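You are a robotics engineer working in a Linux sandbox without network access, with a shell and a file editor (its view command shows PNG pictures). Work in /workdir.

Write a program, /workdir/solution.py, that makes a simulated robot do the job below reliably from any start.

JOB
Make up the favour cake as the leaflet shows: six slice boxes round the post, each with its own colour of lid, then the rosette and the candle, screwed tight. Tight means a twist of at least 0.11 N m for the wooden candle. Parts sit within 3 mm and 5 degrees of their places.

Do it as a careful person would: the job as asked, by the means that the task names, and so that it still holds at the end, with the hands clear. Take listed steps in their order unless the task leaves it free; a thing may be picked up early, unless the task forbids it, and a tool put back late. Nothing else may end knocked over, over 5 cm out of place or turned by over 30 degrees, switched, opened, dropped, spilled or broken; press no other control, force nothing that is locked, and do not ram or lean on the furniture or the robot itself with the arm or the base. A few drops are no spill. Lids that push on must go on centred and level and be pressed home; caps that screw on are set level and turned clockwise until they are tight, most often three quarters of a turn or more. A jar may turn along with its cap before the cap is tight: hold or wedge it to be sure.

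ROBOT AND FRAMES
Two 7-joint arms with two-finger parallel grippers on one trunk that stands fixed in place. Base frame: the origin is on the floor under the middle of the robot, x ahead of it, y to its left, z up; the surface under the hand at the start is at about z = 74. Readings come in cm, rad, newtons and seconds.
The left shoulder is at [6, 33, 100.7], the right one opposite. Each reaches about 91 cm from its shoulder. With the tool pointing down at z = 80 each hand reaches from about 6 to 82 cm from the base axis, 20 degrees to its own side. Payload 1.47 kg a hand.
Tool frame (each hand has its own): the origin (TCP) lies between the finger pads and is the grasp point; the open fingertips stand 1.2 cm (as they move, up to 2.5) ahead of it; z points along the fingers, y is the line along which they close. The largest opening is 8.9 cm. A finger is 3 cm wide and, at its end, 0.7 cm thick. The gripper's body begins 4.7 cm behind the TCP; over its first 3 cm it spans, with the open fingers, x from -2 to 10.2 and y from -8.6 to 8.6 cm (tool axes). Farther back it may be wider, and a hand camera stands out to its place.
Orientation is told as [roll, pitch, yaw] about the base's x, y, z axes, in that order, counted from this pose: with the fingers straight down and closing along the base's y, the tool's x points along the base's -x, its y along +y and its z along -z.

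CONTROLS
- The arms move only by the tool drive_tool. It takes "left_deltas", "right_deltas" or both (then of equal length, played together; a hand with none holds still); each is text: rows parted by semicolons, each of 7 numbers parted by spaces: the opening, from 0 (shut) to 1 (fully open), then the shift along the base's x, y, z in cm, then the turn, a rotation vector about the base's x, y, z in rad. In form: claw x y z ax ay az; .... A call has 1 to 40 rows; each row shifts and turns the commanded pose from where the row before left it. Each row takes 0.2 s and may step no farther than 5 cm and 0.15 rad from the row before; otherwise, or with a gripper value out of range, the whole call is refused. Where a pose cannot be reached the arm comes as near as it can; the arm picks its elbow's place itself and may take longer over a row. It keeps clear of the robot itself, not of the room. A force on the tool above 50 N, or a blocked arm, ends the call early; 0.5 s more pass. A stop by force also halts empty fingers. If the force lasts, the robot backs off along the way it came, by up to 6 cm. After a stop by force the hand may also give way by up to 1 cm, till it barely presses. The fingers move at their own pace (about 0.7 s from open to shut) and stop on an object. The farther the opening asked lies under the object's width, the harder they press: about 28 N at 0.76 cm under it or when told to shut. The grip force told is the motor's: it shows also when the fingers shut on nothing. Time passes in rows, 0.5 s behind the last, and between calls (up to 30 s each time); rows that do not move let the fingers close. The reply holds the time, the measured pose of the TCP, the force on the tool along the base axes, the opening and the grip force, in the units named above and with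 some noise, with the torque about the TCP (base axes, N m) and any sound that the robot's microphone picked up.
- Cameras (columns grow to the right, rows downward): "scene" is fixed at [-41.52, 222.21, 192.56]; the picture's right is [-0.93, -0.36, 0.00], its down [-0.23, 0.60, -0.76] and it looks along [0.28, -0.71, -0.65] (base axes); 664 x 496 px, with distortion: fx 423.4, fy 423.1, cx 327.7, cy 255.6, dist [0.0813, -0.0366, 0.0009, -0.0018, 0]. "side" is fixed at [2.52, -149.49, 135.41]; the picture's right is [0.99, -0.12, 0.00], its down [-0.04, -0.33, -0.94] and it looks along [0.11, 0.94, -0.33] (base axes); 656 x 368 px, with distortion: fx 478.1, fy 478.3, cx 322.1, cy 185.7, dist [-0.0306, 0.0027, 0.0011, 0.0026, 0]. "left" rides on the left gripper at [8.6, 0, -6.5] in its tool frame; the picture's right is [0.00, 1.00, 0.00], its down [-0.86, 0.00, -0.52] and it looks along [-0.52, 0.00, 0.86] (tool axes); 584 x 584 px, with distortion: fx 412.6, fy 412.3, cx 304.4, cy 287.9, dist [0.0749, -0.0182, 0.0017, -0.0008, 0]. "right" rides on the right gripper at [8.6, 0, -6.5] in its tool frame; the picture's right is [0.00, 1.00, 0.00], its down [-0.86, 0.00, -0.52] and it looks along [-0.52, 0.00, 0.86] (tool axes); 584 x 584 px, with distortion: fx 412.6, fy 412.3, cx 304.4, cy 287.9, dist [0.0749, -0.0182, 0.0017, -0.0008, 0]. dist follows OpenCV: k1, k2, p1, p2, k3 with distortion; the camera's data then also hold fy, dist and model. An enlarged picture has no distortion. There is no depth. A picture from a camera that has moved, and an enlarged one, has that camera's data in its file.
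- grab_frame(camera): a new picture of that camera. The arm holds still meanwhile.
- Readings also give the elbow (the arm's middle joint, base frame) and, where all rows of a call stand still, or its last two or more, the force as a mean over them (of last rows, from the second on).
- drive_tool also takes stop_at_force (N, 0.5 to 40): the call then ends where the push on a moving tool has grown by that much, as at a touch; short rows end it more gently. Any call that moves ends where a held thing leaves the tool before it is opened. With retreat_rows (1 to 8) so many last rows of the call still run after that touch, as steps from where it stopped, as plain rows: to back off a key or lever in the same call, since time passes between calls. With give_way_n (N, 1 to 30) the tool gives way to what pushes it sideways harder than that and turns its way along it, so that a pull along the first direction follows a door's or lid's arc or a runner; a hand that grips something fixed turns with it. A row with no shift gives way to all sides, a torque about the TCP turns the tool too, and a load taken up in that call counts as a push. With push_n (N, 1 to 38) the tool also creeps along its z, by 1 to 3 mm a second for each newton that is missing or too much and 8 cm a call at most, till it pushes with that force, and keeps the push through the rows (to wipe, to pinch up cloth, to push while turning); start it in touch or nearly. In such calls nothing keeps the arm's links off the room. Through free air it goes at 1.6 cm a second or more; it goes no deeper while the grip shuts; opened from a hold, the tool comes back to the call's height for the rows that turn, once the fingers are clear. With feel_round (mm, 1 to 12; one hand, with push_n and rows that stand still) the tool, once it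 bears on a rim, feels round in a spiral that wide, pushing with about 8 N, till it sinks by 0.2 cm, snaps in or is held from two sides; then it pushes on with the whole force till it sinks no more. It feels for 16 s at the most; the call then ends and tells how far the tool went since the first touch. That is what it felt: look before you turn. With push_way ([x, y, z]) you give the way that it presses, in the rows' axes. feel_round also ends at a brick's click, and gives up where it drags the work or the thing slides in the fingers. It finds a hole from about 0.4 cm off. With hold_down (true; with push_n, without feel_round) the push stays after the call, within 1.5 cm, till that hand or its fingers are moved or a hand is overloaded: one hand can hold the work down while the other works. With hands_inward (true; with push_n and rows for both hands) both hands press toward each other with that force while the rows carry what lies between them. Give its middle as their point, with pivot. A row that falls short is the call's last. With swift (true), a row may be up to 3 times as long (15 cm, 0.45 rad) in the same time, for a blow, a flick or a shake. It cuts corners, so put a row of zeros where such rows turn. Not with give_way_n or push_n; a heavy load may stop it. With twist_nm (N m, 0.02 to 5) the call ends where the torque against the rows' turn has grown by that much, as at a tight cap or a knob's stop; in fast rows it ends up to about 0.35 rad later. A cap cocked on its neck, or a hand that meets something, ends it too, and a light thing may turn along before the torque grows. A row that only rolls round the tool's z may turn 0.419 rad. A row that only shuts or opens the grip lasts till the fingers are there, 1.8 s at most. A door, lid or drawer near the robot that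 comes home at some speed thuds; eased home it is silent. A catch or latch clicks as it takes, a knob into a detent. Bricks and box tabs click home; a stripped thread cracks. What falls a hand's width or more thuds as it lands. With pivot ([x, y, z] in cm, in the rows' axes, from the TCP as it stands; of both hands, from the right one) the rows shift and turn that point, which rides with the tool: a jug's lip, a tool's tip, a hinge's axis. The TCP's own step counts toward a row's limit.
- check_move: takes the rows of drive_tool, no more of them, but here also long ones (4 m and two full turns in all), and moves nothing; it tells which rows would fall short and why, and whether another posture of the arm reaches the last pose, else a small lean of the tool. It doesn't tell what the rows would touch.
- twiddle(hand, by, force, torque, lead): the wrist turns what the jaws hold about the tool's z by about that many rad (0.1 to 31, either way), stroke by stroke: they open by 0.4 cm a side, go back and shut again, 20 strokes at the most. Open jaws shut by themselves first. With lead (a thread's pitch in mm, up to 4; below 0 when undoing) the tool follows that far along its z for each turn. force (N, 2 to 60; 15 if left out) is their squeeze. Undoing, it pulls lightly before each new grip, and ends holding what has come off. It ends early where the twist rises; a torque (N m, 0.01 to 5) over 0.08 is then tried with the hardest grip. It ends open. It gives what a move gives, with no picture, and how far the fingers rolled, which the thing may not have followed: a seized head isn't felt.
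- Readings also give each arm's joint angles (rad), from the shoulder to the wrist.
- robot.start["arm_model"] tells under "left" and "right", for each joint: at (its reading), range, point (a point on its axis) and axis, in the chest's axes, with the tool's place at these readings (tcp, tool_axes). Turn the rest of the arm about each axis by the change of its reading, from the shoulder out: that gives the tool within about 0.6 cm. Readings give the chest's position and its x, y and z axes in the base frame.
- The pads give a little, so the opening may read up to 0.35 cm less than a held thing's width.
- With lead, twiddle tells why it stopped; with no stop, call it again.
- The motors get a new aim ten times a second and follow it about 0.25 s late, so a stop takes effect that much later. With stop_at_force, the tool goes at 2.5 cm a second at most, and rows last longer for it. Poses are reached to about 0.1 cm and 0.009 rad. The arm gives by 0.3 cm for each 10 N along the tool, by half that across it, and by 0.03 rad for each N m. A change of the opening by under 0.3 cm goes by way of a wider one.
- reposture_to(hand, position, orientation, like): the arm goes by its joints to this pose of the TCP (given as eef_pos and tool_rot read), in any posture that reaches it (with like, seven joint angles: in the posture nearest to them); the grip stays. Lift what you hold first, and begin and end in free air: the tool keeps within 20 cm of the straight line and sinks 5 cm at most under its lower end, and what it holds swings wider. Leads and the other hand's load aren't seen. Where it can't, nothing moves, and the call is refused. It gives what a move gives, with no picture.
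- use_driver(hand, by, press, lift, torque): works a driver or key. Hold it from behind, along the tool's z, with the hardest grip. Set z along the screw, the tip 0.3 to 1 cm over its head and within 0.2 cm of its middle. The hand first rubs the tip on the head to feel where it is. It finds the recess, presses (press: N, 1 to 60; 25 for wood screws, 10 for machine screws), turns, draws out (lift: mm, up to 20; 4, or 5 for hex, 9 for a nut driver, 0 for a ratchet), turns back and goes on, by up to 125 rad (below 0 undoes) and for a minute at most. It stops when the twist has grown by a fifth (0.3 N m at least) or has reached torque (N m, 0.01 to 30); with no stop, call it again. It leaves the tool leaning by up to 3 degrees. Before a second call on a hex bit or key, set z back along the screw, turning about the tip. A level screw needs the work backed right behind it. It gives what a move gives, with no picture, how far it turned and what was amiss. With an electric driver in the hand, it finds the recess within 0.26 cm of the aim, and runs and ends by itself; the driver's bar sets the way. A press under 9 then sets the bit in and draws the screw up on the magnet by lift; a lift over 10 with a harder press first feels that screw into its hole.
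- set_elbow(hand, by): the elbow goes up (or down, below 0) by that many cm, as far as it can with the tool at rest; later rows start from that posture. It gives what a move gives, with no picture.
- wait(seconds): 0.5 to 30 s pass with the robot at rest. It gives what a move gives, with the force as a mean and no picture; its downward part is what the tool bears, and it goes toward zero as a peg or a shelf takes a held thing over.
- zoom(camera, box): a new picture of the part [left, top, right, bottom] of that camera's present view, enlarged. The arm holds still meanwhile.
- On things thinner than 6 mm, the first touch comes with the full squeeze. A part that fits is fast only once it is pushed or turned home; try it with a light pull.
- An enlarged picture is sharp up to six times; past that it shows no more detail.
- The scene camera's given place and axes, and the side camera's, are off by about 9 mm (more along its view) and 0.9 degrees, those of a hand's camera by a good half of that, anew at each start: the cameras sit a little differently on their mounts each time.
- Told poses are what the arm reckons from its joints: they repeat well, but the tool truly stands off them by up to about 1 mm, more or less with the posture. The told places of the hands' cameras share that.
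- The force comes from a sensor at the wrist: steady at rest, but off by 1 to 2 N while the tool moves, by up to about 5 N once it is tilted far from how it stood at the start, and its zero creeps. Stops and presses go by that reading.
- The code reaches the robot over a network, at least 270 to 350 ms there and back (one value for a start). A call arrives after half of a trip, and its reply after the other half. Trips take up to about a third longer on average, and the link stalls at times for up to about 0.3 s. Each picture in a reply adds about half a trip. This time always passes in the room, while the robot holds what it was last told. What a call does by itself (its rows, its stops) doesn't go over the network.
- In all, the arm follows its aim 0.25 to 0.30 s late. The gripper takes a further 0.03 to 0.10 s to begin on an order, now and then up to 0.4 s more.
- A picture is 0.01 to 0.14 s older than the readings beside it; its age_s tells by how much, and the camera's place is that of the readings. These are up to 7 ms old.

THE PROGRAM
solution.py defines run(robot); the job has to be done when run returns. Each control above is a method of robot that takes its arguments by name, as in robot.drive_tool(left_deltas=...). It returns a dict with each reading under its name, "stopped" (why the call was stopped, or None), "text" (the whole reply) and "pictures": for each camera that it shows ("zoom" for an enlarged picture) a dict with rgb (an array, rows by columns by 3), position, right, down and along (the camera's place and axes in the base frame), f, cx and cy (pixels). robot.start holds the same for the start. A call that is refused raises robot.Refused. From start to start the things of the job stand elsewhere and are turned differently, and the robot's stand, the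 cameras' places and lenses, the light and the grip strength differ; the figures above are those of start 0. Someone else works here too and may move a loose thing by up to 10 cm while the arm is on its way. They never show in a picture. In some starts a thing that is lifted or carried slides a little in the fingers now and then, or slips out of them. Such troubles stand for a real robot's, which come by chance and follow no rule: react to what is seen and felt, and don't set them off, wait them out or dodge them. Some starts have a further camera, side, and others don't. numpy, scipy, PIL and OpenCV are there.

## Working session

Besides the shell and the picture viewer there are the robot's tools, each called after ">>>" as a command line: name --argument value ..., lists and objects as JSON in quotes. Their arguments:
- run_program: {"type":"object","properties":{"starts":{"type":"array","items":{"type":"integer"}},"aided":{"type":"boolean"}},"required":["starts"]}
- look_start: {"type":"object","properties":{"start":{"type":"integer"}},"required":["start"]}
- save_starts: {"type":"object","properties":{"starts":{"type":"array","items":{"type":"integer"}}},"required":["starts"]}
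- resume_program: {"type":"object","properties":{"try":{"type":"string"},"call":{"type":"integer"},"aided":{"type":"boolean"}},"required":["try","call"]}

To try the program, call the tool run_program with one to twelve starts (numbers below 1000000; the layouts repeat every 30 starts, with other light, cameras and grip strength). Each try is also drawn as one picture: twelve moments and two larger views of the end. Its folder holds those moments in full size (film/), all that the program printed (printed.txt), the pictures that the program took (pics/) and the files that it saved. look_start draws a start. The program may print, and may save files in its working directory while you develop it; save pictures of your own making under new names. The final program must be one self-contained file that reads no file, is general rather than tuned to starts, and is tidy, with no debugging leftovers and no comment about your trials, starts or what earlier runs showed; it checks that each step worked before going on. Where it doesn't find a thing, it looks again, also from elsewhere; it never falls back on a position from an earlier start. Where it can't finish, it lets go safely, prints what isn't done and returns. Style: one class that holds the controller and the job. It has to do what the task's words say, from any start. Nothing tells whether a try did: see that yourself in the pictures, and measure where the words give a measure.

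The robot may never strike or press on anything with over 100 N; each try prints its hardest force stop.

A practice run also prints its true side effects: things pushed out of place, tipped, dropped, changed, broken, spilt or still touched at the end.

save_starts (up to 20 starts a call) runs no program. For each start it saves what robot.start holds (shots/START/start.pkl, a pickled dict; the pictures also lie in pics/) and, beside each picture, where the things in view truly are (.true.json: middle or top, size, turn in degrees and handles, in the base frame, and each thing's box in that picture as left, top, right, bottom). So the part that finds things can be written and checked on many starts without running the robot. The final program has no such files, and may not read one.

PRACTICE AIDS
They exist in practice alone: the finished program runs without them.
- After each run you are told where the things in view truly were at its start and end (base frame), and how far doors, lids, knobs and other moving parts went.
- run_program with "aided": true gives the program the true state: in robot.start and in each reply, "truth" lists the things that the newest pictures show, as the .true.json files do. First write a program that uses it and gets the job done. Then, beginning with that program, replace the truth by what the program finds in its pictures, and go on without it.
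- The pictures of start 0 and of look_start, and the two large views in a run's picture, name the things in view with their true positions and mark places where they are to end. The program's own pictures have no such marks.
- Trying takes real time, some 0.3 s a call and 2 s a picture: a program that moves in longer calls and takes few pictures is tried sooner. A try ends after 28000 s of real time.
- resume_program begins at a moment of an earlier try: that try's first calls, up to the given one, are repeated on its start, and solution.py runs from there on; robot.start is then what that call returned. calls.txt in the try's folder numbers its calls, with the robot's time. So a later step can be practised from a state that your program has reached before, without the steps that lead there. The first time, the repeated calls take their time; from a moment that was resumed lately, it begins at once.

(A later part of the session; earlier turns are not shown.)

```bash
cd /workdir && cat dev/candle_exp.py; sed -n '/c160 /,/c205 /p' runs/009_start0/log.txt | cut -c1-220
```

```text
import pickle
from types import SimpleNamespace as Record
import numpy as np
from scipy.spatial.transform import Rotation
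HANDS=('left','right'); SIDE={'left':1,'right':-1}
TOOL_DOWN=np.diag([-1.,1,-1])
TABLE=74.0
def frame(p=(0,0,0),yaw=0.,rot=None):
    T=np.eye(4); T[:3,3]=p; T[:3,:3]=Rotation.from_rotvec([0,0,yaw]).as_matrix() if rot is None else rot; return T
def turn(v): return Rotation.from_rotvec(v).as_matrix()
def apply(T,P): return np.asarray(P)@T[:3,:3].T+T[:3,3]
def heading(T): return np.arctan2(T[1,0],T[0,0])
def wrap(a): return (a+np.pi)%(2*np.pi)-np.pi
def raised(T,dz): return frame((0,0,dz))@T
def tip(w): return np.sqrt(5.5**2-(w/2-.89)**2)-3.0
inv=np.linalg.inv
NRM=np.array([[1,0],[-.5,.866],[-1,0],[-.5,-.866]]); OFF=np.array([3.4,2.22,3.4,2.22])
HEXN=np.array([[np.cos(a),np.sin(a)] for a in np.arange(6)*np.pi/3])
GRIP={'box':(.53,2.2),'lid':(1.7,3.6),'rosette':(2.4,4.2),'candle':(2.0,4.0)}
class Job:
    def __init__(s,robot):
        s.robot=robot; s.state=robot.start; s.claw={h:1. for h in HANDS}; s.shots=[]
        s.shoulder={h:np.array([6,33*SIDE[h],100.7]) for h in HANDS}
    def tool(s,h): return frame(s.state[h+'_eef_pos'],rot=Rotation.from_euler('xyz',s.state[h+'_tool_rot']).as_matrix()@TOOL_DOWN)
    def azimuth(s,h,T): d=T[:3,3]-s.shoulder[h]; return np.arctan2(d[1],d[0])
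    def coords(s,h,T,q7=0.):
        R=T[:3,:3]@TOOL_DOWN; ax=np.cross([0,0,1],R[:,2]); n=np.linalg.norm(ax)
        lean=ax*(np.arctan2(n,R[2,2])/n if n>1e-9 else 1)
        mid=s.azimuth(h,T)+SIDE[h]*(np.pi+q7-0.25)
        return np.r_[T[:3,3],lean[:2],mid+wrap(heading(turn(-lean)@R)-mid)]
    def rows(s,h,path,step,start=None):
        a=s.coords(h,s.tool(h),s.state[h+'_joint angles'][6]); pts=[a]
        for T in path:
            b=s.coords(h,T); d=b-a
            n=int(max(np.linalg.norm(d[:3])/step,(abs(d[5])+np.linalg.norm(d[3:5]))/0.14))+1
            pts+=[a+d*k/n for k in range(1,n+1)]; a=b
        R=[turn([c[3],c[4],0])@turn([0,0,c[5]]) for c in pts]
        return [np.r_[pts[i+1][:3]-pts[i][:3],Rotation.from_matrix(R[i+1]@R[i].T).as_rotvec()] for i in range(len(pts)-1)]
    def text(s,h,rows): return '; '.join('%.4f '%s.claw[h]+' '.join('%.5f'%v for v in r) for r in rows)
    def move(s,h,*path,step=4.,hold=1,**kw):
        rows=s.rows(h,path,step)+[np.zeros(6)]*hold
        for i in range(0,len(rows),40):
            s.state=s.robot.drive_tool(**{h+'_deltas':s.text(h,rows[i:i+40])},**kw)
            if s.state['stopped']: break
        e=inv(path[-1])@s.tool(h); s.rep(h,'move err %s %.3f'%((s.tool(h)[:3,3]-path[-1][:3,3]).round(2),Rotation.from_matrix(e[:3,:3]).magnitude()))
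        return s.state['stopped']
    def grip(s,h,w):
        s.claw[h]=min(1,w/8.9); s.state=s.robot.drive_tool(**{h+'_deltas':s.text(h,[np.zeros(6)]*2)}); s.rep(h,'grip')
    def rep(s,h,tag):
        r=s.state; snd=[l for l in r['text'].split('\n') if 'sound' in l.lower() or 'hear' in l.lower()]
        print('%6.1f'%r['time_s'],h,tag,r[h+'_eef_pos'],'F',r[h+'_force'],'T',r[h+'_wrist_torque'],'w',r[h+'_grip_width'],r[h+'_finger_force'],'q7',r[h+'_joint angles'][6],(r['stopped'] or '')[:90],snd)
    def slack(s,h,T):
        z=T[:3,2]; d=T[:3,3]-24.7*z-s.shoulder[h]; a=d@z
        reach=64.0-np.hypot(a,np.sqrt(d@d-a*a)-7.6)
        rel=SIDE[h]*(s.coords(h,T)[5]-s.azimuth(h,T))
        return min(reach,10*(rel-.3),10*(2*np.pi-.8-rel))
    def hand_points(s,w):
        t=tip(w); P=[]
        for back,th in((0,.7),(1,.7),(1.6,1.3),(2.8,1.3),(3.8,2.),(5,2.),(6,3.2),(7.5,4.2),(9,4.2)):
            P+=[(x,sg*(w/2+y),t-back) for x in(-1.55,0,1.55) for y in (0,th) for sg in(1,-1)]
        P+=[(x,y,z) for z,a in((-4.7,2.8),(-9,3.5),(-15,4.5),(-22,5.5)) for x in(-a,0,a) for y in(-5,-2.5,0,2.5,5)]
        P+=[(x,y,z) for x,z in((7.3,-7),(9.8,-5.6),(11.2,-8),(9,-9.5),(6,-10.5)) for y in(-1.4,1.4)]
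        return np.array(P)
    def distance(s,part,P):
        q=apply(inv(part.pose),P); z=q[:,2]; r=np.hypot(q[:,0],q[:,1]); d=(q[:,:2]@NRM.T-OFF).max(1)
        if part.kind=='box': return np.minimum(np.maximum(np.abs(d+.27)-.27,z-4.4),np.maximum(d,z-.4))
        if part.kind=='lid': return np.minimum(np.maximum(d,z-1.5),np.maximum(np.hypot(q[:,0]-1,q[:,1])-.85,z-3.2))
        if part.kind=='rosette': return np.minimum(np.maximum(r-2.7,z-.3),np.maximum(r-1.2,z-1.4))
        if part.kind=='candle': return np.maximum(r-1,z-6.6)
        d=(q[:,:2]@HEXN.T).max(1)
        return np.minimum.reduce([np.maximum(d-8.95,z-1.65),np.maximum(d-1.25,z-5.7),np.maximum(r-.4,z-8.1)])
    def clearance(s,P,skip):
        return min(s.distance(p,P).min() for p in s.parts if p is not skip)
    def grasps(s,part):
        w=GRIP[part.kind][0]; out=[]
        for lean in np.radians([0,10,-10,20,-20,30,-30,40,-40,48,-48]):
            if part.kind=='box':
                sites=[(np.array([.787+2.345*np.cos(a),2.345*np.sin(a),2.0+.9*abs(np.sin(lean))]),a+f*np.pi/2,0 if a==0 else .5,-1.2*np.sin(lean)) for a in(0,2*np.pi/3,-2*np.pi/3) for f in(1,-1)]
            else:
                sh=np.clip(2.5*lean,-.9,.9) if part.kind!='candle' else 0
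                z={'lid':1.75,'rosette':.5,'candle':1.8}[part.kind]+(1.55-abs(sh))*abs(np.sin(lean))
                sites=[(np.array([1. if part.kind=='lid' else 0,0,z]),a,0,-sh) for a in np.arange(24)*np.pi/12]
            for c,yaw,cost,sh in sites:
                R=turn([0,0,yaw])@turn([0,lean,0])@TOOL_DOWN
                G=frame(c-R@[sh,0,tip(w)],rot=R)
                out.append(Record(pose=G,lean=lean,cost=cost+10*abs(lean)))
        return out
    def margin(s,h,part,G,at):
        T=at@G.pose; sl=min(s.slack(h,T),s.slack(h,raised(T,9)))
        if sl<0: return -1
        cl=s.clearance(apply(T,s.hand_points(GRIP[part.kind][1])),part)
        return min(sl/2+.1,cl-.4)
    def plan(s,part,goal,maxlean):
        best=None
        for G in s.grasps(part):
            if abs(G.lean)>maxlean: continue
            for h in HANDS:
                m=s.margin(h,part,G,part.pose)
                if m<0: continue
                m=min(m,s.margin(h,part,G,goal))
                if m<0: continue
                c=G.cost-min(m,1.5)+.01*np.linalg.norm(part.pose[:3,3]-s.shoulder[h])+.1*abs(wrap(heading(part.pose)*0+s.coords(h,goal@G.pose)[5]-s.coords(h,part.pose@G.pose)[5]))
                if best is None or c<best[0]: best=(c,h,G,m)
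        return best
    def truth(s,cam='scene',name=''):
        r=s.robot.grab_frame(camera=cam); t=r['truth']; t=t['things'] if isinstance(t,dict) else t; s.t=t[:15]
        if cam!='scene': s.shots.append(dict(name=name,hand=cam,pic=r['pictures'][cam],tool=s.tool(cam),width=s.state[cam+'_grip_width'],truth=s.t))
        P=[]
        for x in s.t:
            n=x['name'].split(); P.append(Record(kind=n[-1],colour=n[0],pose=frame([*x['centre'][:2],x['foot_top_z'][0]],np.radians(x['yaw']))))
        if not hasattr(s,'parts'): s.parts=P
        for a,b in zip(s.parts,P): a.pose=b.pose
    def show(s,*parts):
        for p in parts:
            t=s.t[[i for i,q in enumerate(s.parts) if q is p][0]]; print('      TRUE',t['name'],t['centre'],t['yaw'],t['tilt'],t['foot_top_z'])
    def park(s,h):
        T=s.tool(h); s.move(h,raised(T,max(0,95-T[2,3])),s.view_pose(h,[34,46*SIDE[h],112]))
    def view_pose(s,h,p,yaw=np.pi,lean=.543):
        R=turn([0,0,yaw])@turn([0,lean,0])@TOOL_DOWN; return frame(np.array(p)-R@[8.6,0,-6.5],rot=R)
    def use(s,h):
        if s.active not in(None,h): s.park(s.active)
        s.active=h
    def pick(s,h,part,G):
        s.use(h); s.claw[h]=GRIP[part.kind][1]/8.9
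        T=part.pose@G.pose; cur=s.tool(h)
        s.move(h,raised(cur,max(0,87-cur[2,3])),raised(T,87-T[2,3])); s.truth(h,'pre_'+part.kind); s.show(part)
        T=part.pose@G.pose
        s.move(h,T,step=2); s.grip(h,0)
        s.move(h,raised(T,9.5),step=2); s.truth(h,'held_'+part.kind); s.show(part)
    def transfer(s,part,goalf,maxlean=.2):
        best=s.plan(part,goalf(),maxlean)
        if best is None:
            opts=[]
            for x in range(34,66,5):
                for y in range(-40,41,5):
                    P=np.array([[x,y,TABLE]]); c=s.clearance(P,part)
                    if c>8: opts.append((np.hypot(x-part.pose[0,3],y-part.pose[1,3]),x,y))
            for _,x,y in sorted(opts):
                spot=frame([x,y,TABLE],heading(part.pose)); b=s.plan(part,spot,1)
                if b: break
            _,h,G,m=b; print('STAGE',part.colour,part.kind,h,G.lean,m,x,y); s.pick(h,part,G)
            T=spot@G.pose; s.move(h,raised(T,9.5),raised(T,1),step=3); s.move(h,raised(T,-.3),step=.3,stop_at_force=3); s.grip(h,GRIP[part.kind][1]); s.move(h,raised(T,9),step=2); s.truth(h,'staged'); s.show(part)
            best=s.plan(part,goalf(),maxlean)
        _,h,G,m=best; print('PLAN',part.colour,part.kind,h,G.lean,m)
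        s.pick(h,part,G); T=goalf()@G.pose
        s.move(h,raised(T,max(TABLE+9.5-goalf()[2,3],2.5)),step=3); s.truth(h,'over_'+part.kind); s.show(part,s.parts[0])
        return h,G
    def roll(s,h,ang,per,**kw):
        n=int(np.ceil(abs(ang)/per)); rows=[np.r_[0,0,0,0,0,ang/n]]*n
        s.state=s.robot.drive_tool(**{h+'_deltas':s.text(h,rows+[np.zeros(6)]*kw.pop('hold',0))},**kw); s.rep(h,'roll %.2f yaw %.3f'%(ang,s.state[h+'_tool_rot'][2]))
        return s.state['stopped']
    def run(s):
        s.active=None; s.truth(); board=s.parts[0]; variant=board.pose[0,3]>45
        for h in HANDS: s.park(h)
        p=s.parts[13]; goal=lambda:board.pose@frame([0,0,5.7],heading(p.pose)-heading(board.pose))
        for i in range(3):
            h,G=s.transfer(p,goal,.2)
            if s.state[h+'_grip_width']>1: break
        T=goal()@G.pose; s.move(h,raised(T,2.9),step=1); s.move(h,raised(T,-.3),step=.4,stop_at_force=3); s.grip(h,4.2); s.move(h,raised(T,6),step=2)
        p=s.parts[14]; goal=lambda:board.pose@frame([0,0,7.1],heading(p.pose)-heading(board.pose))
        for i in range(3):
            h,G=s.transfer(p,goal,.01)
            if s.state[h+'_grip_width']>1: break
        T=goal()@G.pose; s.move(h,raised(T,1.5),step=1); s.move(h,raised(T,-.3),step=.2,stop_at_force=3); s.truth(); s.show(p,board)
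        az=s.azimuth(h,T); top=az+(2*np.pi-.8 if h=='left' else -.3); z=s.tool(h)[2,3]
        for i in range(10):
            s.grip(h,3.0); c=s.coords(h,s.tool(h),s.state[h+'_joint angles'][6]); s.roll(h,top-c[5],.41)
            s.move(h,frame([*board.pose[:2,3],z-.1*i],rot=turn([0,0,top])@TOOL_DOWN)); s.grip(h,0)
            st=s.roll(h,-5.0,.41 if i<6 else .2,twist_nm=.06); s.truth(); s.show(p,board)
            if st: break
        s.grip(h,3.0); c=s.coords(h,s.tool(h),s.state[h+'_joint angles'][6]); s.roll(h,top-c[5],.41)
        s.move(h,frame([*board.pose[:2,3],s.tool(h)[2,3]],rot=turn([0,0,top])@TOOL_DOWN)); s.grip(h,0)
        for i in range(5):
            s.roll(h,-.06,.06,hold=2)
        s.truth(); s.show(p,board)
        for i in range(24):
            s.roll(h,-.06,.06,hold=2,push_n=15 if variant else 25)
            if i%4==3: s.truth(); s.show(p,board)
        print(s.state['text'])
        s.grip(h,4.2); s.move(h,raised(s.tool(h),8),step=2); s.truth(h,'done')
def run(robot):
    j=Job(robot)
    try: j.run()
    finally: pickle.dump(j.shots,open('shots.pkl','wb'))
 343.8 c160 look #59 line_up right
         fit lid sup 0.73 suits 0.83 seen 0.57 d=[-0.003, -0.063, 0.029, 0.003, 0.001, 0.002] [cream err [-0.07  0.   -0.17] yaw 0.6 tilt 0.2/0]
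         fit lid sup 0.73 suits 0.83 seen 0.57 d=[-0.009, -0.063, 0.037, 0.002, 0.002, 0.001] [cream err [-0.07  0.01 -0.17] yaw 0.6 tilt 0.2/0]
         fit board+6 sup 0.62 suits 0.70 seen 0.44 d=[-0.031, -0.191, -0.044, 0.0, -0.0, 0.014] [cake  err [-0.09 -0.14  0.03] yaw 1.2 tilt 0.0/0]
         off [0.111 0.071 0.011]
 346.6 c161 drive r 5 {'stop_at_force': 4.0} [50.34, -16.37, 84.36] F [-0.1, 1.0, 0.0] w 1.68  
 346.6 c162 look #60 line_up right
         fit lid sup 0.49 suits 0.83 seen 0.56 d=[-0.002, -0.019, -0.016, 0.0, -0.001, -0.0] [cream err [-0.1  -0.   -0.14] yaw 1.0 tilt 0.2/0]
         fit lid sup 0.49 suits 0.83 seen 0.56 d=[0.002, -0.019, -0.02, 0.0, -0.002, -0.0] [cream err [-0.1  -0.01 -0.14] yaw 1.0 tilt 0.2/0]
         fit lid sup 0.50 suits 0.83 seen 0.56 d=[0.002, -0.02, -0.02, 0.001, -0.002, -0.0] [cream err [-0.1  -0.01 -0.14] yaw 1.0 tilt 0.2/0]
         fit board+6 sup 0.63 suits 0.72 seen 0.48 d=[-0.006, 0.033, -0.04, -0.001, 0.0, -0.0] [cake  err [-0.1  -0.11  0.04] yaw 1.2 tilt 0.0/0]
         off [0.032 0.054 0.005]
 350.5 c163 drive r 10 {'stop_at_force': 3.5} [50.38, -16.26, 82.48] F [-0.3, 1.2, 0.5] w 1.68 STOP stopped in row 10 (right hand): the force on the tool changed by as much as was asked; the commanded pose now  
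 350.5 c163 MISS [0.03 0.08 0.08] 0.005
 352.1 c164 drive r 3 {'stop_at_force': 8.0} [50.39, -16.28, 82.46] F [-1.0, 1.8, 5.3] w 1.68  
 353.6 c165 drive r 3 {'stop_at_force': 8.0} [50.42, -16.31, 82.42] F [-3.1, 1.2, 9.5] w 1.68  
 355.1 c166 drive r 3 {'stop_at_force': 8.0} [50.44, -16.3, 82.41] F [-2.6, 0.1, 12.7] w 1.68  
 355.1 c167 look #61 insert right
         fit lid sup 0.63 suits 0.85 seen 0.54 d=[-0.009, 0.027, -0.001, -0.001, 0.0, -0.0] [cream err [-0.13 -0.02 -0.19] yaw 1.1 tilt 0.0/0]
         fit lid sup 0.63 suits 0.85 seen 0.54 d=[-0.01, 0.028, 0.0, -0.001, 0.0, -0.0] [cream err [-0.14 -0.02 -0.19] yaw 1.1 tilt 0.0/0]
         fit lid sup 0.63 suits 0.85 seen 0.54 d=[-0.011, 0.027, 0.0, -0.003, 0.001, -0.0] [cream err [-0.14 -0.02 -0.19] yaw 1.1 tilt 0.1/0]
         fit board+6 sup 0.61 suits 0.72 seen 0.38 d=[-0.003, 0.02, -0.045, -0.0, 0.001, 0.0] [cake  err [-0.1  -0.09  0.03] yaw 0.2 tilt 0.1/0]
         off [0.087 0.192 0.002]
 355.1 c167 INSERT -> True missing [] cpu 1.1
 358.4 c168 drive r 2  [50.44, -16.3, 82.47] F [-0.3, 1.1, -0.2] w 3.56  
 360.5 c169 drive r 6  [50.22, -16.46, 90.72] F [-0.6, 1.3, 0.0] w 3.56  
 361.9 c170 drive r 2  [50.45, -16.24, 91.45] F [-0.1, 1.1, -0.1] w 3.56  
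 361.9 c171 look #62 attempt right
         fit board+6 sup 0.67 suits 0.77 seen 0.75 d=[0.021, -0.01, -0.011, 0.0, -0.0, -0.001] [cake  err [-0.09 -0.1   0.06] yaw 0.1 tilt 0.0/0]
         fit lid sup 0.55 suits 0.89 seen 1.00 d=[0.032, 0.125, -0.169, 0.002, 0.0, 0.0] [cream err [-0.1   0.01 -0.16] yaw 1.2 tilt 0.1/0]
         off [0.129 0.169 0.002]
         fit lid sup 0.52 suits 0.89 seen 1.00 d=[0.086, 0.018, -0.016, 0.0, -0.0, -0.002] [cream err [-0.11 -0.05 -0.01] yaw 1.0 tilt 0.0/0]
         off [0.089 0.016 0.002]
 361.9 c171 SETTLE cream lid True off [0.089 0.016 0.002] [cream err [-0.11 -0.05 -0.01] yaw 1.0 tilt 0.0/0] cpu 0.2
 365.9 c172 drive r 10  [42.8, 7.52, 87.23] F [-0.4, 1.0, 0.4] w 3.56  
 365.9 c173 look #63 pick right
         fit lid sup 0.68 suits 0.88 seen 1.00 d=[-0.049, -0.14, -0.021, -0.0, -0.001, 0.01] [brown err [-0.16 -0.08 -0.02] yaw 1.1 tilt 0.0/0]
         fit lid sup 0.48 suits 0.83 seen 1.00 d=[-0.011, 0.015, -0.023, -0.001, -0.0, -0.0] [brown err [-0.74 -1.3  -0.04] yaw 121.1 tilt 0.1/0]
         fit lid sup 0.47 suits 0.87 seen 1.00 d=[-0.006, 0.006, -0.018, -0.0, -0.0, 0.002] [brown err [ 0.62 -1.19 -0.03] yaw -118.8 tilt 0.1/0]
 368.3 c174 drive r 3  [42.89, 7.34, 83.21] F [-0.5, 1.0, 0.1] w 3.56  
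 371.5 c175 drive r 11 {'stop_at_force': 4.0} [42.77, 7.45, 78.26] F [-0.3, 1.4, 0.2] w 3.56  
 373.4 c176 drive r 2  [42.78, 7.46, 78.29] F [-0.1, 1.1, 0.5] w 1.68  
 375.2 c177 drive r 4  [42.84, 7.48, 80.62] F [-0.2, 0.9, 0.1] w 1.68  
 375.2 c178 look #64 pick right
         fit lid sup 0.79 suits 0.69 seen 0.57 d=[0.004, 0.136, 0.136, -0.001, -0.0, 0.001] [brown err [-0.21 -0.05 -0.16] yaw 0.7 tilt 0.3/1]
         fit lid sup 0.81 suits 0.68 seen 0.57 d=[-0.014, 0.135, 0.171, -0.002, -0.001, 0.001] [brown err [-0.23 -0.04 -0.2 ] yaw 0.6 tilt 0.4/1]
         fit lid sup 0.82 suits 0.69 seen 0.57 d=[-0.015, 0.143, 0.17, 0.002, 0.0, 0.001] [brown err [-0.23 -0.05 -0.19] yaw 0.6 tilt 0.2/1]
 375.2 c178 PICK brown lid right lean 0 cost 2.2 -> True cpu 0.6
 380.7 c179 drive r 18  [52.1, -10.06, 85.46] F [-0.2, 1.1, 0.0] w 1.68  
 380.7 c180 look #65 line_up right
         fit lid sup 0.53 suits 0.87 seen 0.55 d=[-0.092, -0.18, 0.019, 0.007, -0.002, 0.001] [brown err [-0.07 -0.06 -0.13] yaw 1.1 tilt 0.5/0]
         fit lid sup 0.56 suits 0.87 seen 0.55 d=[-0.117, -0.182, 0.042, 0.005, 0.001, 0.002] [brown err [-0.07 -0.08 -0.16] yaw 1.1 tilt 0.5/0]
         fit lid sup 0.57 suits 0.87 seen 0.55 d=[-0.118, -0.186, 0.045, 0.005, 0.002, 0.002] [brown err [-0.08 -0.08 -0.16] yaw 1.1 tilt 0.5/0]
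         fit board+7 sup 0.68 suits 0.79 seen 0.61 d=[0.063, -0.056, -0.011, 0.001, 0.001, -0.0] [cake  err [-0.02 -0.16  0.06] yaw 0.1 tilt 0.1/0]
         off [0.243 0.061 0.009]
 383.7 c181 drive r 5 {'stop_at_force': 4.0} [50.88, -10.58, 84.27] F [-0.4, 1.0, 0.0] w 1.68  
 383.7 c182 look #66 line_up right
         fit lid sup 0.48 suits 0.88 seen 0.54 d=[-0.054, 0.039, -0.002, -0.001, 0.004, -0.003] [brown err [-0.03 -0.13 -0.13] yaw 1.3 tilt 0.5/1]
         fit lid sup 0.50 suits 0.87 seen 0.57 d=[0.162, 0.126, -0.214, -0.006, 0.011, -0.001] [brown err [0.08 0.09 0.07] yaw 1.1 tilt 0.9/1]
         fit lid sup 0.46 suits 0.84 seen 0.59 d=[0.315, 0.036, -0.316, -0.025, 0.005, -0.033] [brown err [0.03 0.21 0.16] yaw 3.0 tilt 1.4/1]
         fit board+7 sup 0.71 suits 0.83 seen 0.61 d=[-0.005, -0.017, -0.03, 0.001, 0.001, 0.0] [cake  err [-0.03 -0.17  0.04] yaw 0.1 tilt 0.1/0]
         off [0.039 0.039 0.009]
 387.6 c183 drive r 10 {'stop_at_force': 3.5} [50.94, -10.63, 82.51] F [-0.2, 1.0, 0.5] w 1.68 STOP stopped in row 10 (right hand): the force on the tool changed by as much as was asked; the commanded pose now  
 387.6 c183 MISS [ 0.04 -0.05  0.11] 0.001
 389.2 c184 drive r 3 {'stop_at_force': 8.0} [50.95, -10.6, 82.46] F [-1.9, -1.2, 5.4] w 1.68  
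 390.7 c185 drive r 3 {'stop_at_force': 8.0} [50.99, -10.56, 82.42] F [-1.1, -1.7, 7.9] w 1.68  
 392.3 c186 drive r 3 {'stop_at_force': 8.0} [51.0, -10.54, 82.4] F [-1.6, -1.3, 11.2] w 1.68  
 392.3 c187 look #67 insert right
         fit lid sup 0.64 suits 0.88 seen 0.54 d=[0.009, -0.028, 0.004, 0.007, -0.0, 0.001] [brown err [-0.13 -0.09 -0.2 ] yaw 1.2 tilt 0.2/0]
         fit lid sup 0.65 suits 0.88 seen 0.54 d=[0.004, -0.028, 0.01, 0.009, -0.001, 0.001] [brown err [-0.14 -0.09 -0.21] yaw 1.1 tilt 0.3/0]
         fit lid sup 0.58 suits 0.89 seen 0.57 d=[-0.044, -0.023, 0.036, 0.026, 0.055, -0.007] [brown err [-0.14 -0.09 -0.25] yaw 1.6 tilt 3.6/0]
         fit board+7 sup 0.73 suits 0.86 seen 0.53 d=[0.006, 0.046, -0.046, 0.001, 0.001, 0.0] [cake  err [-0.03 -0.12  0.03] yaw 0.1 tilt 0.1/0]
         off [0.076 0.208 0.004]
 395.1 c188 drive r 5  [50.75, -10.55, 83.41] F [-0.2, 1.1, -0.4] w 1.68  
 396.6 c189 drive r 3  [51.02, -10.56, 84.07] F [-0.6, 1.0, -0.5] w 1.68  
 398.6 c190 drive r 5  [52.2, -9.9, 85.42] F [-0.7, 1.1, -0.2] w 1.68  
 398.6 c191 look #68 line_up right
         fit lid sup 0.62 suits 0.86 seen 0.54 d=[0.012, 0.057, -0.005, -0.002, 0.004, -0.0] [brown err [-0.06 -0.15 -0.18] yaw 1.2 tilt 0.3/0]
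         fit lid sup 0.63 suits 0.86 seen 0.54 d=[0.013, 0.057, -0.01, -0.002, 0.005, -0.0] [brown err [-0.06 -0.15 -0.18] yaw 1.2 tilt 0.4/0]
         fit lid sup 0.63 suits 0.86 seen 0.54 d=[0.013, 0.058, -0.01, -0.002, 0.005, -0.0] [brown err [-0.06 -0.15 -0.18] yaw 1.2 tilt 0.4/0]
         fit board+7 sup 0.67 suits 0.83 seen 0.58 d=[-0.092, -0.066, -0.032, 0.001, 0.0, 0.002] [cake  err [-0.03 -0.18  0.04] yaw 0.2 tilt 0.1/0]
         off [0.119 0.012 0.006]
 401.5 c192 drive r 5 {'stop_at_force': 4.0} [50.76, -10.57, 84.31] F [-0.3, 0.9, -0.3] w 1.68  
 401.5 c193 look #69 line_up right
         fit lid sup 0.45 suits 0.86 seen 0.54 d=[-0.028, -0.019, -0.019, 0.002, -0.0, 0.001] [brown err [-0.05 -0.15 -0.16] yaw 1.2 tilt 0.3/0]
         fit lid sup 0.48 suits 0.87 seen 0.57 d=[0.198, 0.057, -0.231, -0.007, 0.005, 0.002] [brown err [0.06 0.07 0.04] yaw 1.1 tilt 0.4/0]
         fit lid sup 0.47 suits 0.86 seen 0.57 d=[0.21, 0.042, -0.242, -0.022, 0.006, 0.003] [brown err [0.06 0.08 0.03] yaw 1.1 tilt 1.2/0]
         fit board+7 sup 0.70 suits 0.81 seen 0.61 d=[-0.006, -0.003, -0.028, 0.001, 0.001, -0.002] [cake  err [-0.03 -0.18  0.05] yaw 0.1 tilt 0.1/0]
         off [0.035 0.03  0.005]
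 405.5 c194 drive r 10 {'stop_at_force': 3.5} [50.84, -10.51, 82.48] F [-0.1, 1.2, 0.1] w 1.68 STOP stopped in row 10 (right hand): the force on the tool changed by as much as was asked; the commanded pose now  
 405.5 c194 MISS [0.06 0.06 0.1 ] 0.007
 407.1 c195 drive r 3 {'stop_at_force': 8.0} [50.82, -10.5, 82.45] F [-0.6, 1.1, 4.4] w 1.68  
 408.8 c196 drive r 3 {'stop_at_force': 8.0} [50.85, -10.51, 82.45] F [-0.4, 0.9, 1.3] w 1.68 STOP stopped in row 3 (right hand): the force on the tool changed by as much as was asked; the commanded pose now l 
 408.8 c196 MISS [0.07 0.06 0.27] 0.003
 408.8 c197 look #70 insert right
         fit lid sup 0.64 suits 0.89 seen 0.55 d=[0.005, -0.032, 0.013, 0.004, 0.003, -0.0] [brown err [-0.08 -0.09 -0.14] yaw 1.2 tilt 0.3/0]
         fit lid sup 0.63 suits 0.90 seen 0.55 d=[-0.002, -0.033, 0.018, 0.006, 0.008, -0.001] [brown err [-0.08 -0.09 -0.14] yaw 1.2 tilt 0.5/0]
         fit board+7 sup 0.74 suits 0.85 seen 0.53 d=[0.003, 0.025, -0.032, 0.002, 0.002, 0.0] [cake  err [-0.04 -0.15  0.04] yaw 0.1 tilt 0.1/0]
         off [0.047 0.143 0.006]
 408.8 c197 INSERT -> True missing [] cpu 2.4
 411.4 c198 drive r 2  [50.85, -10.5, 82.38] F [-0.2, 1.4, 0.0] w 3.56  
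 413.5 c199 drive r 6  [50.8, -10.45, 91.46] F [-0.6, 1.2, 0.1] w 3.56  
 413.5 c200 look #71 attempt right
         fit board+7 sup 0.67 suits 0.85 seen 0.76 d=[-0.012, -0.001, -0.01, 0.0, 0.001, 0.001] [cake  err [-0.05 -0.14  0.06] yaw 0.2 tilt 0.1/0]
         fit lid sup 0.79 suits 0.96 seen 1.00 d=[0.07, 0.051, -0.088, 0.013, 0.004, -0.003] [brown err [-0.08 -0.06 -0.08] yaw 1.1 tilt 0.8/0]
         off [0.087 0.088 0.014]
         fit lid sup 0.78 suits 0.96 seen 1.00 d=[0.061, 0.096, -0.022, 0.001, 0.001, -0.002] [brown err [-0.08 -0.02 -0.02] yaw 1.1 tilt 0.1/0]
         off [0.115 0.022 0.002]
 413.5 c200 SETTLE brown lid True off [0.115 0.022 0.002] [brown err [-0.08 -0.02 -0.02] yaw 1.1 tilt 0.1/0] cpu 0.3
 418.9 c201 drive r 16  [29.85, -45.99, 101.89] F [-0.8, 1.2, 0.0] w 8.88  
 420.2 c202 drive r 2  [30.02, -46.05, 102.0] F [-0.5, 1.2, -0.1] w 8.88  
 424.0 c203 drive l 13  [61.03, 9.41, 87.24] F [0.6, 0.1, -0.2] w 3.6  
 424.0 c204 look #72 pick left
         fit lid sup 0.94 suits 0.96 seen 1.00 d=[-0.011, 0.021, -0.012, -0.0, -0.0, 0.0] [pink  err [-0.13  0.04 -0.01] yaw 0.1 tilt 0.0/0]
         fit lid sup 0.71 suits 0.91 seen 1.00 d=[-0.006, 0.006, -0.008, -0.0, -0.0, 0.0] [pink  err [-1.48  0.29 -0.02] yaw 120.1 tilt 0.1/0]
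         fit lid sup 0.68 suits 0.91 seen 1.00 d=[-0.005, 0.003, -0.009, -0.0, -0.0, 0.0] [pink  err [-1.01 -1.   -0.02] yaw -119.9 tilt 0.1/0]
 426.4 c205 drive l 3  [60.97, 9.55, 83.23] F [0.3, 0.3, 0.0] w 3.6  
```

```bash
cd /workdir && tail -60 runs/009_start0/log.txt | cut -c1-220; ls runs/009_start0 runs/008_start0; cat runs/008_start0/printed.txt | cut -c1-300 | head -80
```

```text
 624.8 c314 look #108 attempt left
         fit board+12 sup 0.80 suits 0.87 seen 0.87 d=[-0.011, 0.02, -0.0, -0.001, -0.0, -0.001] [cake  err [-0.15  0.09  0.07] yaw -0.6 tilt 0.1/0]
         fit rosette sup 0.82 suits 0.88 seen 0.96 d=[0.068, -0.009, 0.006, 0.01, 0.001, 0.065] [gold  err [-0.08  0.06  0.01] yaw -0.0 tilt 0.6/0]
         off [0.068 0.006 0.01 ]
         fit rosette sup 0.77 suits 0.88 seen 0.96 d=[0.066, -0.018, 0.002, 0.0, 0.0, 0.04] [gold  err [-0.08  0.07  0.  ] yaw 0.0 tilt 0.0/0]
         off [0.069 0.002 0.   ]
 624.8 c314 SETTLE rosette True off [0.069 0.002 0.   ] [gold  err [-0.08  0.07  0.  ] yaw 0.0 tilt 0.0/0] cpu 0.3
 630.2 c315 drive l 15  [29.92, 45.94, 101.82] F [1.5, -0.3, -0.5] w 8.88  
 631.6 c316 drive l 2  [30.03, 45.99, 102.07] F [1.4, -0.3, -0.5] w 8.88  
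 635.6 c317 drive r 15  [56.8, -36.18, 87.29] F [-0.2, 0.9, -0.1] w 4.0  
 635.6 c318 look #109 pick right
         fit candle sup 0.63 suits 0.91 seen 1.00 d=[0.218, 0.019, -0.007, 0.0, 0.0, 0.006] [woode err [-0.05  0.06 -0.01] yaw -0.0 tilt 0.0/0]
 638.0 c319 drive r 3  [57.05, -36.13, 83.33] F [-0.4, 0.7, -0.3] w 4.0  
 641.4 c320 drive r 12 {'stop_at_force': 4.0} [57.06, -36.11, 78.27] F [-0.1, 1.1, -0.4] w 4.0  
 643.1 c321 drive r 2  [57.05, -36.12, 78.27] F [-0.1, 1.1, -0.3] w 2.0  
 644.9 c322 drive r 4  [57.08, -36.19, 80.79] F [-0.4, 1.0, -0.5] w 2.0  
 644.9 c323 look #110 pick right
         fit candle sup 0.81 suits 0.73 seen 0.97 d=[-0.022, 0.081, -0.06, 0.011, 0.007, 0.0] [woode err [-0.01  0.01  0.05] yaw 0.0 tilt 0.7/0]
         fit candle sup 0.81 suits 0.73 seen 0.97 d=[-0.025, 0.08, -0.059, 0.011, 0.01, 0.0] [woode err [-0.01  0.02  0.05] yaw -0.0 tilt 0.8/0]
 644.9 c323 PICK None candle right lean 0 cost 1.6 -> True cpu 0.5
 648.9 c324 drive r 11  [45.7, -13.07, 88.49] F [-0.4, 1.0, -0.3] w 2.0  
 648.9 c325 look #111 line_up right
         fit candle sup 0.78 suits 0.67 seen 0.95 d=[0.013, 0.029, 0.03, -0.003, 0.001, 0.0] [woode err [-0.03  0.03 -0.08] yaw -0.0 tilt 0.3/1]
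         fit candle sup 0.77 suits 0.68 seen 0.95 d=[-0.012, 0.032, 0.056, -0.003, 0.007, 0.0] [woode err [-0.04  0.06 -0.1 ] yaw 0.0 tilt 0.5/1]
         fit candle sup 0.77 suits 0.68 seen 0.95 d=[-0.014, 0.034, 0.058, -0.004, 0.007, 0.0] [woode err [-0.04  0.06 -0.11] yaw 0.0 tilt 0.5/1]
         fit board+13 sup 0.66 suits 0.85 seen 0.87 d=[0.073, -0.092, 0.015, -0.002, -0.002, 0.012] [cake  err [-0.08 -0.01  0.09] yaw 0.1 tilt 0.1/0]
         off [0.082 0.022 0.004]
 651.8 c326 drive r 5 {'stop_at_force': 4.0} [45.69, -13.06, 86.87] F [-0.1, 0.9, -0.5] w 2.0  
 651.8 c327 look #112 line_up right
         fit candle sup 0.75 suits 0.70 seen 0.96 d=[0.005, -0.025, -0.002, -0.0, 0.003, 0.0] [woode err [-0.11  0.05  0.  ] yaw -0.0 tilt 0.2/0]
         fit candle sup 0.75 suits 0.70 seen 0.97 d=[-0.004, -0.027, 0.008, 0.0, 0.006, 0.0] [woode err [-0.11  0.06 -0.01] yaw 0.0 tilt 0.3/0]
         fit candle sup 0.75 suits 0.70 seen 0.97 d=[-0.005, -0.028, 0.008, 0.001, 0.006, 0.0] [woode err [-0.11  0.06 -0.01] yaw -0.0 tilt 0.4/0]
         fit board+13 sup 0.68 suits 0.89 seen 0.84 d=[-0.007, -0.003, 0.035, -0.002, -0.002, -0.0] [cake  err [-0.08 -0.02  0.11] yaw 0.1 tilt 0.2/0]
         off [0.071 0.003 0.003]
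 654.0 c328 drive r 2 {'stop_at_force': 4.0} [45.7, -13.17, 86.85] F [-0.3, 1.0, -0.8] w 2.0  
 654.0 c329 look #113 line_up right
         fit candle sup 0.74 suits 0.71 seen 0.96 d=[-0.03, -0.049, -0.018, 0.002, 0.0, 0.0] [woode err [-0.05  0.07  0.  ] yaw -0.0 tilt 0.3/0]
         fit candle sup 0.75 suits 0.72 seen 0.97 d=[-0.043, -0.049, -0.006, 0.002, 0.002, 0.0] [woode err [-0.06  0.09 -0.01] yaw -0.0 tilt 0.3/0]
         fit candle sup 0.75 suits 0.71 seen 0.96 d=[-0.048, -0.051, -0.001, 0.003, 0.003, 0.0] [woode err [-0.06  0.09 -0.02] yaw 0.0 tilt 0.4/0]
         fit board+13 sup 0.69 suits 0.88 seen 0.84 d=[-0.001, 0.034, 0.031, -0.002, -0.002, -0.0] [cake  err [-0.07  0.01  0.11] yaw 0.1 tilt 0.2/0]
         off [0.04  0.001 0.004]
 657.2 c330 drive r 6 {'stop_at_force': 3.5} [45.74, -13.07, 86.05] F [-0.5, 1.1, 0.5] w 2.0 STOP stopped in row 6 (right hand): the force on the tool changed by as much as was asked; the commanded pose now l 
 657.2 c330 MISS [0.05 0.07 0.2 ] 0.004
 657.2 c331 look #114 insert right
         fit candle sup 0.82 suits 0.69 seen 0.97 d=[0.018, 0.029, -0.01, 0.006, 0.009, -0.0] [woode err [-0.05  0.06  0.01] yaw -0.0 tilt 0.4/0]
         fit candle sup 0.83 suits 0.69 seen 0.97 d=[-0.006, 0.029, 0.014, 0.007, 0.018, -0.0] [woode err [-0.06  0.09 -0.01] yaw 0.0 tilt 0.9/0]
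         fit board+13 sup 0.65 suits 0.90 seen 0.82 d=[0.023, -0.008, 0.037, -0.002, -0.002, 0.001] [cake  err [-0.04 -0.01  0.11] yaw 0.2 tilt 0.2/0]
         off [0.058 0.01  0.007]
 657.2 c331 INSERT -> True missing [] cpu 1.5
 659.6 c332 drive r 2  [45.74, -13.08, 86.05] F [-0.3, 0.9, 0.0] w 3.96  
 661.7 c333 drive r 6  [45.83, -13.12, 95.05] F [-0.4, 0.9, -0.5] w 3.96  
 661.7 c334 look #115 attempt right
         fit board+13 sup 0.70 suits 0.84 seen 0.94 d=[-0.009, -0.015, 0.026, -0.001, -0.001, 0.0] [cake  err [-0.04 -0.03  0.1 ] yaw 0.2 tilt 0.1/0]
         fit candle sup 0.75 suits 0.67 seen 1.00 d=[-0.008, 0.051, -0.046, -0.003, -0.004, -0.001] [woode err [-0.05  0.03 -0.05] yaw -0.0 tilt 0.3/0]
         off [0.051 0.046 0.005]
         fit candle sup 0.76 suits 0.66 seen 1.00 d=[-0.009, 0.039, 0.001, -0.0, -0.001, -0.0] [woode err [-0.05  0.    0.  ] yaw 0.0 tilt 0.0/0]
         off [0.039 0.001 0.001]
 661.7 c334 SETTLE candle True off [0.039 0.001 0.001] [woode err [-0.05  0.    0.  ] yaw 0.0 tilt 0.0/0] cpu 0.2
 661.7 c334 SCREW_CANDLE -> None missing [] cpu 0.0
 666.8 c335 drive r 16  [29.91, -46.05, 101.92] F [-0.4, 0.9, -0.3] w 8.88  
runs/008_start0:
calls.txt
film
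film.png
log.pkl
pics
printed.txt
solution.py

runs/009_start0:
calls.txt
film
film.png
log.pkl
log.txt
pics
printed.txt
solution.py
   6.5 c1   drive r 28  [30.03, -45.92, 102.08] F [0.0, -0.1, 0.2] w 8.88  
  13.0 c2   drive l 28  [31.96, 44.04, 102.08] F [1.2, -0.2, -0.9] w 8.88  
Traceback (most recent call last):
  File "solution.py", line 1318, in run
    try: j.run()
         ~~~~~^^
  File "solution.py", line 1235, in run
    self.get_to_know_the_table()
    ~~~~~~~~~~~~~~~~~~~~~~~~~~^^
  File "solution.py", line 1299, in f
    t=time.process_time(); r=getattr(CakeMaker,name)(s,*a,**k); s.say(name.upper(),fmt(s,r,*a),'cpu %.1f'%(time.process_time()-t)); return r
                             ~~~~~~~~~~~~~~~~~~~~~~~^^^^^^^^^^
  File "solution.py", line 736, in get_to_know_the_table
    views += self.survey(offset)
  File "solution.py", line 710, in survey
    yield self.overview(x - offset, (y + offset) * SIDE[hand])
          ~~~~~~~~~~~~~^^^^^^^^^^^^^^^^^^^^^^^^^^^^^^^^^^^^^^^
  File "solution.py", line 699, in overview
    return self.look()
           ~~~~~~~~~^^
  File "solution.py", line 1278, in look
    v=super().look(); s.tr=s.truth() or s.tr
  File "solution.py", line 313, in look
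    fingers = Record(kind="fingers", colour=None, pose=self.tool(),
                                                       ~~~~~~~~~^^
  File "solution.py", line 813, in tool
    rotation = Rotation.from_euler("xyz", self.reading("tool_rot")).as_matrix()
                                          ~~~~~~~~~~~~^^^^^^^^^^^^
  File "solution.py", line 807, in reading
    return self.state[f"{self.hand}_{name}"]
           ~~~~~~~~~~^^^^^^^^^^^^^^^^^^^^^^^
KeyError: 'left_tool_rot'
.
.
.
.
.
.
.
.
.
.
.
.
.
.
.
.
.
.
.
.
.
.
.
.
.
.
.
.
.
.
.
.
.
.
.
.
.
.
.
.
.
.
.
.
.
.
.
.
```

```bash
cd /workdir && tail -75 runs/007_start3/printed.txt | cut -c1-230; echo; grep -n -i "twid" -A3 runs/006_start0/printed.txt | cut -c1-260 | tail -40; tail -5 runs/006_start0/calls.txt | cut -c1-200
```

```text
 193.5 right grip [39.25, 1.45, 85.63] F [-0.2, 0.2, 0.6] T [0.09, 0.01, 0.01] w 2.0 27.4 q7 -2.733  []
 200.4 right roll -5.00 yaw 2.161 [39.29, 1.44, 85.55] F [0.0, -0.3, 0.7] T [0.02, -0.06, -0.03] w 2.0 28.2 q7 1.806 stopped in row 24 (right hand): the torque grew by the amount asked; the commanded pose is []
      TRUE wooden candle [39.3, 1.5, 84.4] -111.0 0 [81.1, 87.7]
      TRUE cake board [39.3, 1.5, 78.0] -95.0 0 [74.0, 82.1]
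 202.3 right grip [39.29, 1.44, 85.55] F [-0.3, 0.0, 0.7] T [0.0, -0.04, 0.0] w 2.96 0.0 q7 1.805  []
 205.6 right roll 4.62 yaw 0.499 [39.28, 1.47, 85.49] F [-0.4, 0.2, 0.3] T [-0.04, -0.05, 0.0] w 2.96 0.0 q7 -2.724  []
 206.8 right move err [ 0.   -0.07  0.11] 0.005 [39.3, 1.43, 85.6] F [0.0, 0.2, 0.0] T [-0.04, -0.01, 0.01] w 2.96 0.1 q7 -2.71  []
 208.7 right grip [39.27, 1.45, 85.6] F [-1.1, 0.5, 0.6] T [0.0, -0.01, 0.04] w 2.0 28.1 q7 -2.714  []
 210.2 right roll -0.06 yaw 0.435 [39.32, 1.42, 85.59] F [-0.4, 0.2, 0.4] T [-0.06, -0.1, 0.05] w 2.0 27.5 q7 -2.656  []
 211.6 right roll -0.06 yaw 0.372 [39.27, 1.51, 85.58] F [0.2, -0.3, 0.5] T [-0.02, 0.02, 0.04] w 2.0 27.8 q7 -2.594  []
 213.1 right roll -0.06 yaw 0.314 [39.27, 1.47, 85.58] F [-0.6, 0.7, 0.4] T [0.0, 0.0, 0.02] w 2.0 28.0 q7 -2.538  []
 214.5 right roll -0.06 yaw 0.255 [39.27, 1.47, 85.58] F [0.0, -0.2, 0.2] T [0.01, -0.02, 0.06] w 2.0 27.8 q7 -2.48  []
 215.9 right roll -0.06 yaw 0.196 [39.26, 1.47, 85.58] F [-0.5, 0.0, 0.2] T [-0.02, -0.04, 0.03] w 2.0 28.3 q7 -2.423  []
      TRUE wooden candle [39.2, 1.5, 84.4] -127.0 0 [81.1, 87.7]
      TRUE cake board [39.2, 1.5, 78.0] -104.0 0 [74.0, 82.1]
 217.9 right roll -0.06 yaw 0.131 [39.45, 1.61, 85.39] F [-4.7, -5.9, 21.9] T [-0.12, 0.11, -0.01] w 1.95 28.2 q7 -2.351  []
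 219.3 right roll -0.06 yaw 0.071 [39.51, 1.62, 85.21] F [-3.5, -5.9, 22.9] T [-0.13, 0.13, 0.07] w 1.95 28.2 q7 -2.292  []
 220.8 right roll -0.06 yaw 0.017 [39.57, 1.62, 85.08] F [-3.8, -6.6, 24.1] T [-0.2, 0.11, 0.06] w 2.0 28.2 q7 -2.236  []
 222.2 right roll -0.06 yaw -0.045 [39.59, 1.63, 85.06] F [-3.9, -5.7, 23.7] T [-0.21, 0.12, 0.09] w 2.0 27.5 q7 -2.173  []
      TRUE wooden candle [39.4, 1.6, 84.4] -131.0 0 [81.1, 87.7]
      TRUE cake board [39.4, 1.6, 78.0] -105.0 0 [74.0, 82.1]
 224.1 right roll -0.06 yaw -0.105 [39.61, 1.62, 85.05] F [-2.5, -4.4, 23.1] T [-0.21, 0.01, 0.09] w 2.0 27.9 q7 -2.117  []
 225.6 right roll -0.06 yaw -0.161 [39.63, 1.64, 85.06] F [-2.1, -5.2, 23.5] T [-0.22, 0.1, 0.13] w 2.0 28.2 q7 -2.059  []
 227.0 right roll -0.06 yaw -0.222 [39.64, 1.63, 85.05] F [-2.0, -5.7, 23.3] T [-0.14, 0.14, 0.1] w 2.0 27.7 q7 -2.0  []
 228.4 right roll -0.06 yaw -0.281 [39.67, 1.62, 85.05] F [-2.8, -6.1, 25.0] T [-0.19, 0.08, 0.15] w 2.0 27.8 q7 -1.944  []
      TRUE wooden candle [39.4, 1.7, 84.4] -136.0 0 [81.1, 87.7]
      TRUE cake board [39.4, 1.7, 78.0] -105.0 0 [74.0, 82.1]
 230.4 right roll -0.06 yaw -0.347 [39.69, 1.6, 85.03] F [-3.2, -7.1, 25.5] T [-0.16, 0.08, 0.19] w 1.95 27.5 q7 -1.88  []
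 231.8 right roll -0.06 yaw -0.403 [39.72, 1.59, 85.03] F [-2.1, -7.3, 23.9] T [-0.17, 0.11, 0.24] w 1.95 27.9 q7 -1.829  []
 233.2 right roll -0.06 yaw -0.462 [39.73, 1.57, 85.02] F [-1.9, -7.2, 23.5] T [-0.26, 0.04, 0.21] w 2.0 28.2 q7 -1.777  []
 234.7 right roll -0.06 yaw -0.520 [39.72, 1.57, 85.0] F [-2.0, -7.0, 23.1] T [-0.13, 0.08, 0.14] w 2.0 28.0 q7 -1.716  []
      TRUE wooden candle [39.4, 1.8, 84.4] -140.0 0 [81.1, 87.7]
      TRUE cake board [39.4, 1.8, 78.0] -105.0 0 [74.0, 82.1]
 236.6 right roll -0.06 yaw -0.588 [39.76, 1.56, 84.99] F [-0.9, -6.9, 24.8] T [-0.23, 0.22, 0.13] w 2.0 28.0 q7 -1.655  []
 238.1 right roll -0.06 yaw -0.642 [39.77, 1.54, 84.98] F [-1.0, -6.7, 24.7] T [-0.19, 0.1, 0.18] w 2.0 28.3 q7 -1.6  []
 239.5 right roll -0.06 yaw -0.707 [39.74, 1.54, 84.98] F [-2.6, -7.9, 25.1] T [-0.14, 0.15, 0.07] w 1.95 28.1 q7 -1.539  []
 241.0 right roll -0.06 yaw -0.759 [39.71, 1.57, 84.97] F [-1.6, -7.3, 23.3] T [-0.2, 0.16, 0.19] w 1.95 28.0 q7 -1.487  []
      TRUE wooden candle [39.4, 1.8, 84.4] -141.0 0 [81.1, 87.7]
      TRUE cake board [39.4, 1.8, 78.0] -105.0 0 [74.0, 82.1]
 242.9 right roll -0.06 yaw -0.826 [39.64, 1.58, 84.95] F [-2.9, -7.6, 25.1] T [-0.19, 0.19, 0.19] w 2.0 28.0 q7 -1.419  []
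 244.3 right roll -0.06 yaw -0.883 [39.6, 1.61, 84.95] F [-3.7, -6.0, 24.9] T [-0.14, 0.2, 0.17] w 2.0 28.4 q7 -1.361  []
 245.9 right roll -0.06 yaw -0.939 [39.59, 1.65, 84.97] F [-4.1, -6.7, 24.1] T [-0.19, 0.11, 0.24] w 2.0 27.6 q7 -1.306  []
 247.4 right roll -0.06 yaw -1.005 [39.57, 1.68, 84.97] F [-4.1, -5.5, 23.4] T [-0.2, 0.19, 0.16] w 2.0 27.5 q7 -1.253  []
      TRUE wooden candle [39.5, 1.9, 84.4] -142.0 0 [81.1, 87.7]
      TRUE cake board [39.5, 1.9, 78.0] -105.0 0 [74.0, 82.1]
 249.3 right roll -0.06 yaw -1.061 [39.53, 1.73, 84.95] F [-4.7, -5.6, 25.1] T [-0.11, 0.27, 0.09] w 1.95 27.9 q7 -1.192  []
 250.7 right roll -0.06 yaw -1.117 [39.52, 1.78, 84.95] F [-4.9, -4.0, 24.6] T [-0.21, 0.19, 0.19] w 1.95 27.7 q7 -1.14  []
 252.2 right roll -0.06 yaw -1.175 [39.53, 1.76, 84.95] F [-4.1, -4.0, 24.1] T [-0.09, 0.05, 0.22] w 2.0 28.1 q7 -1.087  []
 253.6 right roll -0.06 yaw -1.237 [39.53, 1.74, 84.96] F [-3.8, -4.5, 25.7] T [-0.17, 0.31, 0.2] w 2.0 28.0 q7 -1.023  []
      TRUE wooden candle [39.5, 1.9, 84.4] -144.0 0 [81.1, 87.7]
      TRUE cake board [39.5, 1.9, 78.0] -105.0 0 [74.0, 82.1]
time_s: 253.6
left_eef_pos: [29.9, 46.09, 102.07]
left_tool_rot: [-0.003, 0.546, 3.142]
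left_force: [-0.1, -0.4, 0.5]
left_mean force: [-0.15, -0.36, 0.53]
left_wrist_torque: [0.06, 0.07, 0.07]
left_grip_width: 8.89
left_finger_force: 0.2
left_joint angles: [-0.403, -1.222, -0.278, 2.873, 0.023, 1.004, -0.572]
left_elbow: [-18.3, 24.2, 115.49]
right_eef_pos: [39.53, 1.74, 84.96]
right_tool_rot: [0.009, 0.007, -1.237]
right_force: [-3.8, -4.5, 25.7]
right_mean force: [-3.79, -4.51, 25.51]
right_wrist_torque: [-0.17, 0.31, 0.2]
right_grip_width: 2.0
right_finger_force: 28.0
right_joint angles: [0.433, 0.211, 0.379, 2.162, -0.108, 0.775, -1.023]
right_elbow: [15.11, -26.69, 128.31]
right joints allow a turn about the tool's z of: [4.189, -2.618]
chest position: [-0.04, -0.01, 100.7]
chest axes: [[1.0, 0.0, 0.0004], [0.0, 1.0, 0.0001], [-0.0004, -0.0001, 1.0]]
 256.0 right grip [39.6, 1.76, 84.98] F [0.1, -0.1, 0.3] T [0.01, 0.01, 0.02] w 4.16 0.0 q7 -1.023  []
 258.1 right move err [-0.31 -0.29 -1.47] 0.011 [39.29, 1.47, 91.51] F [-0.2, -0.1, 0.1] T [-0.01, -0.04, 0.0] w 4.16 0.0 q7 -1.063  []

257 635.0 s twiddle
258 635.4 s grab_frame
259 637.1 s drive_tool
260 639.2 s drive_tool
261 639.5 s grab_frame
```

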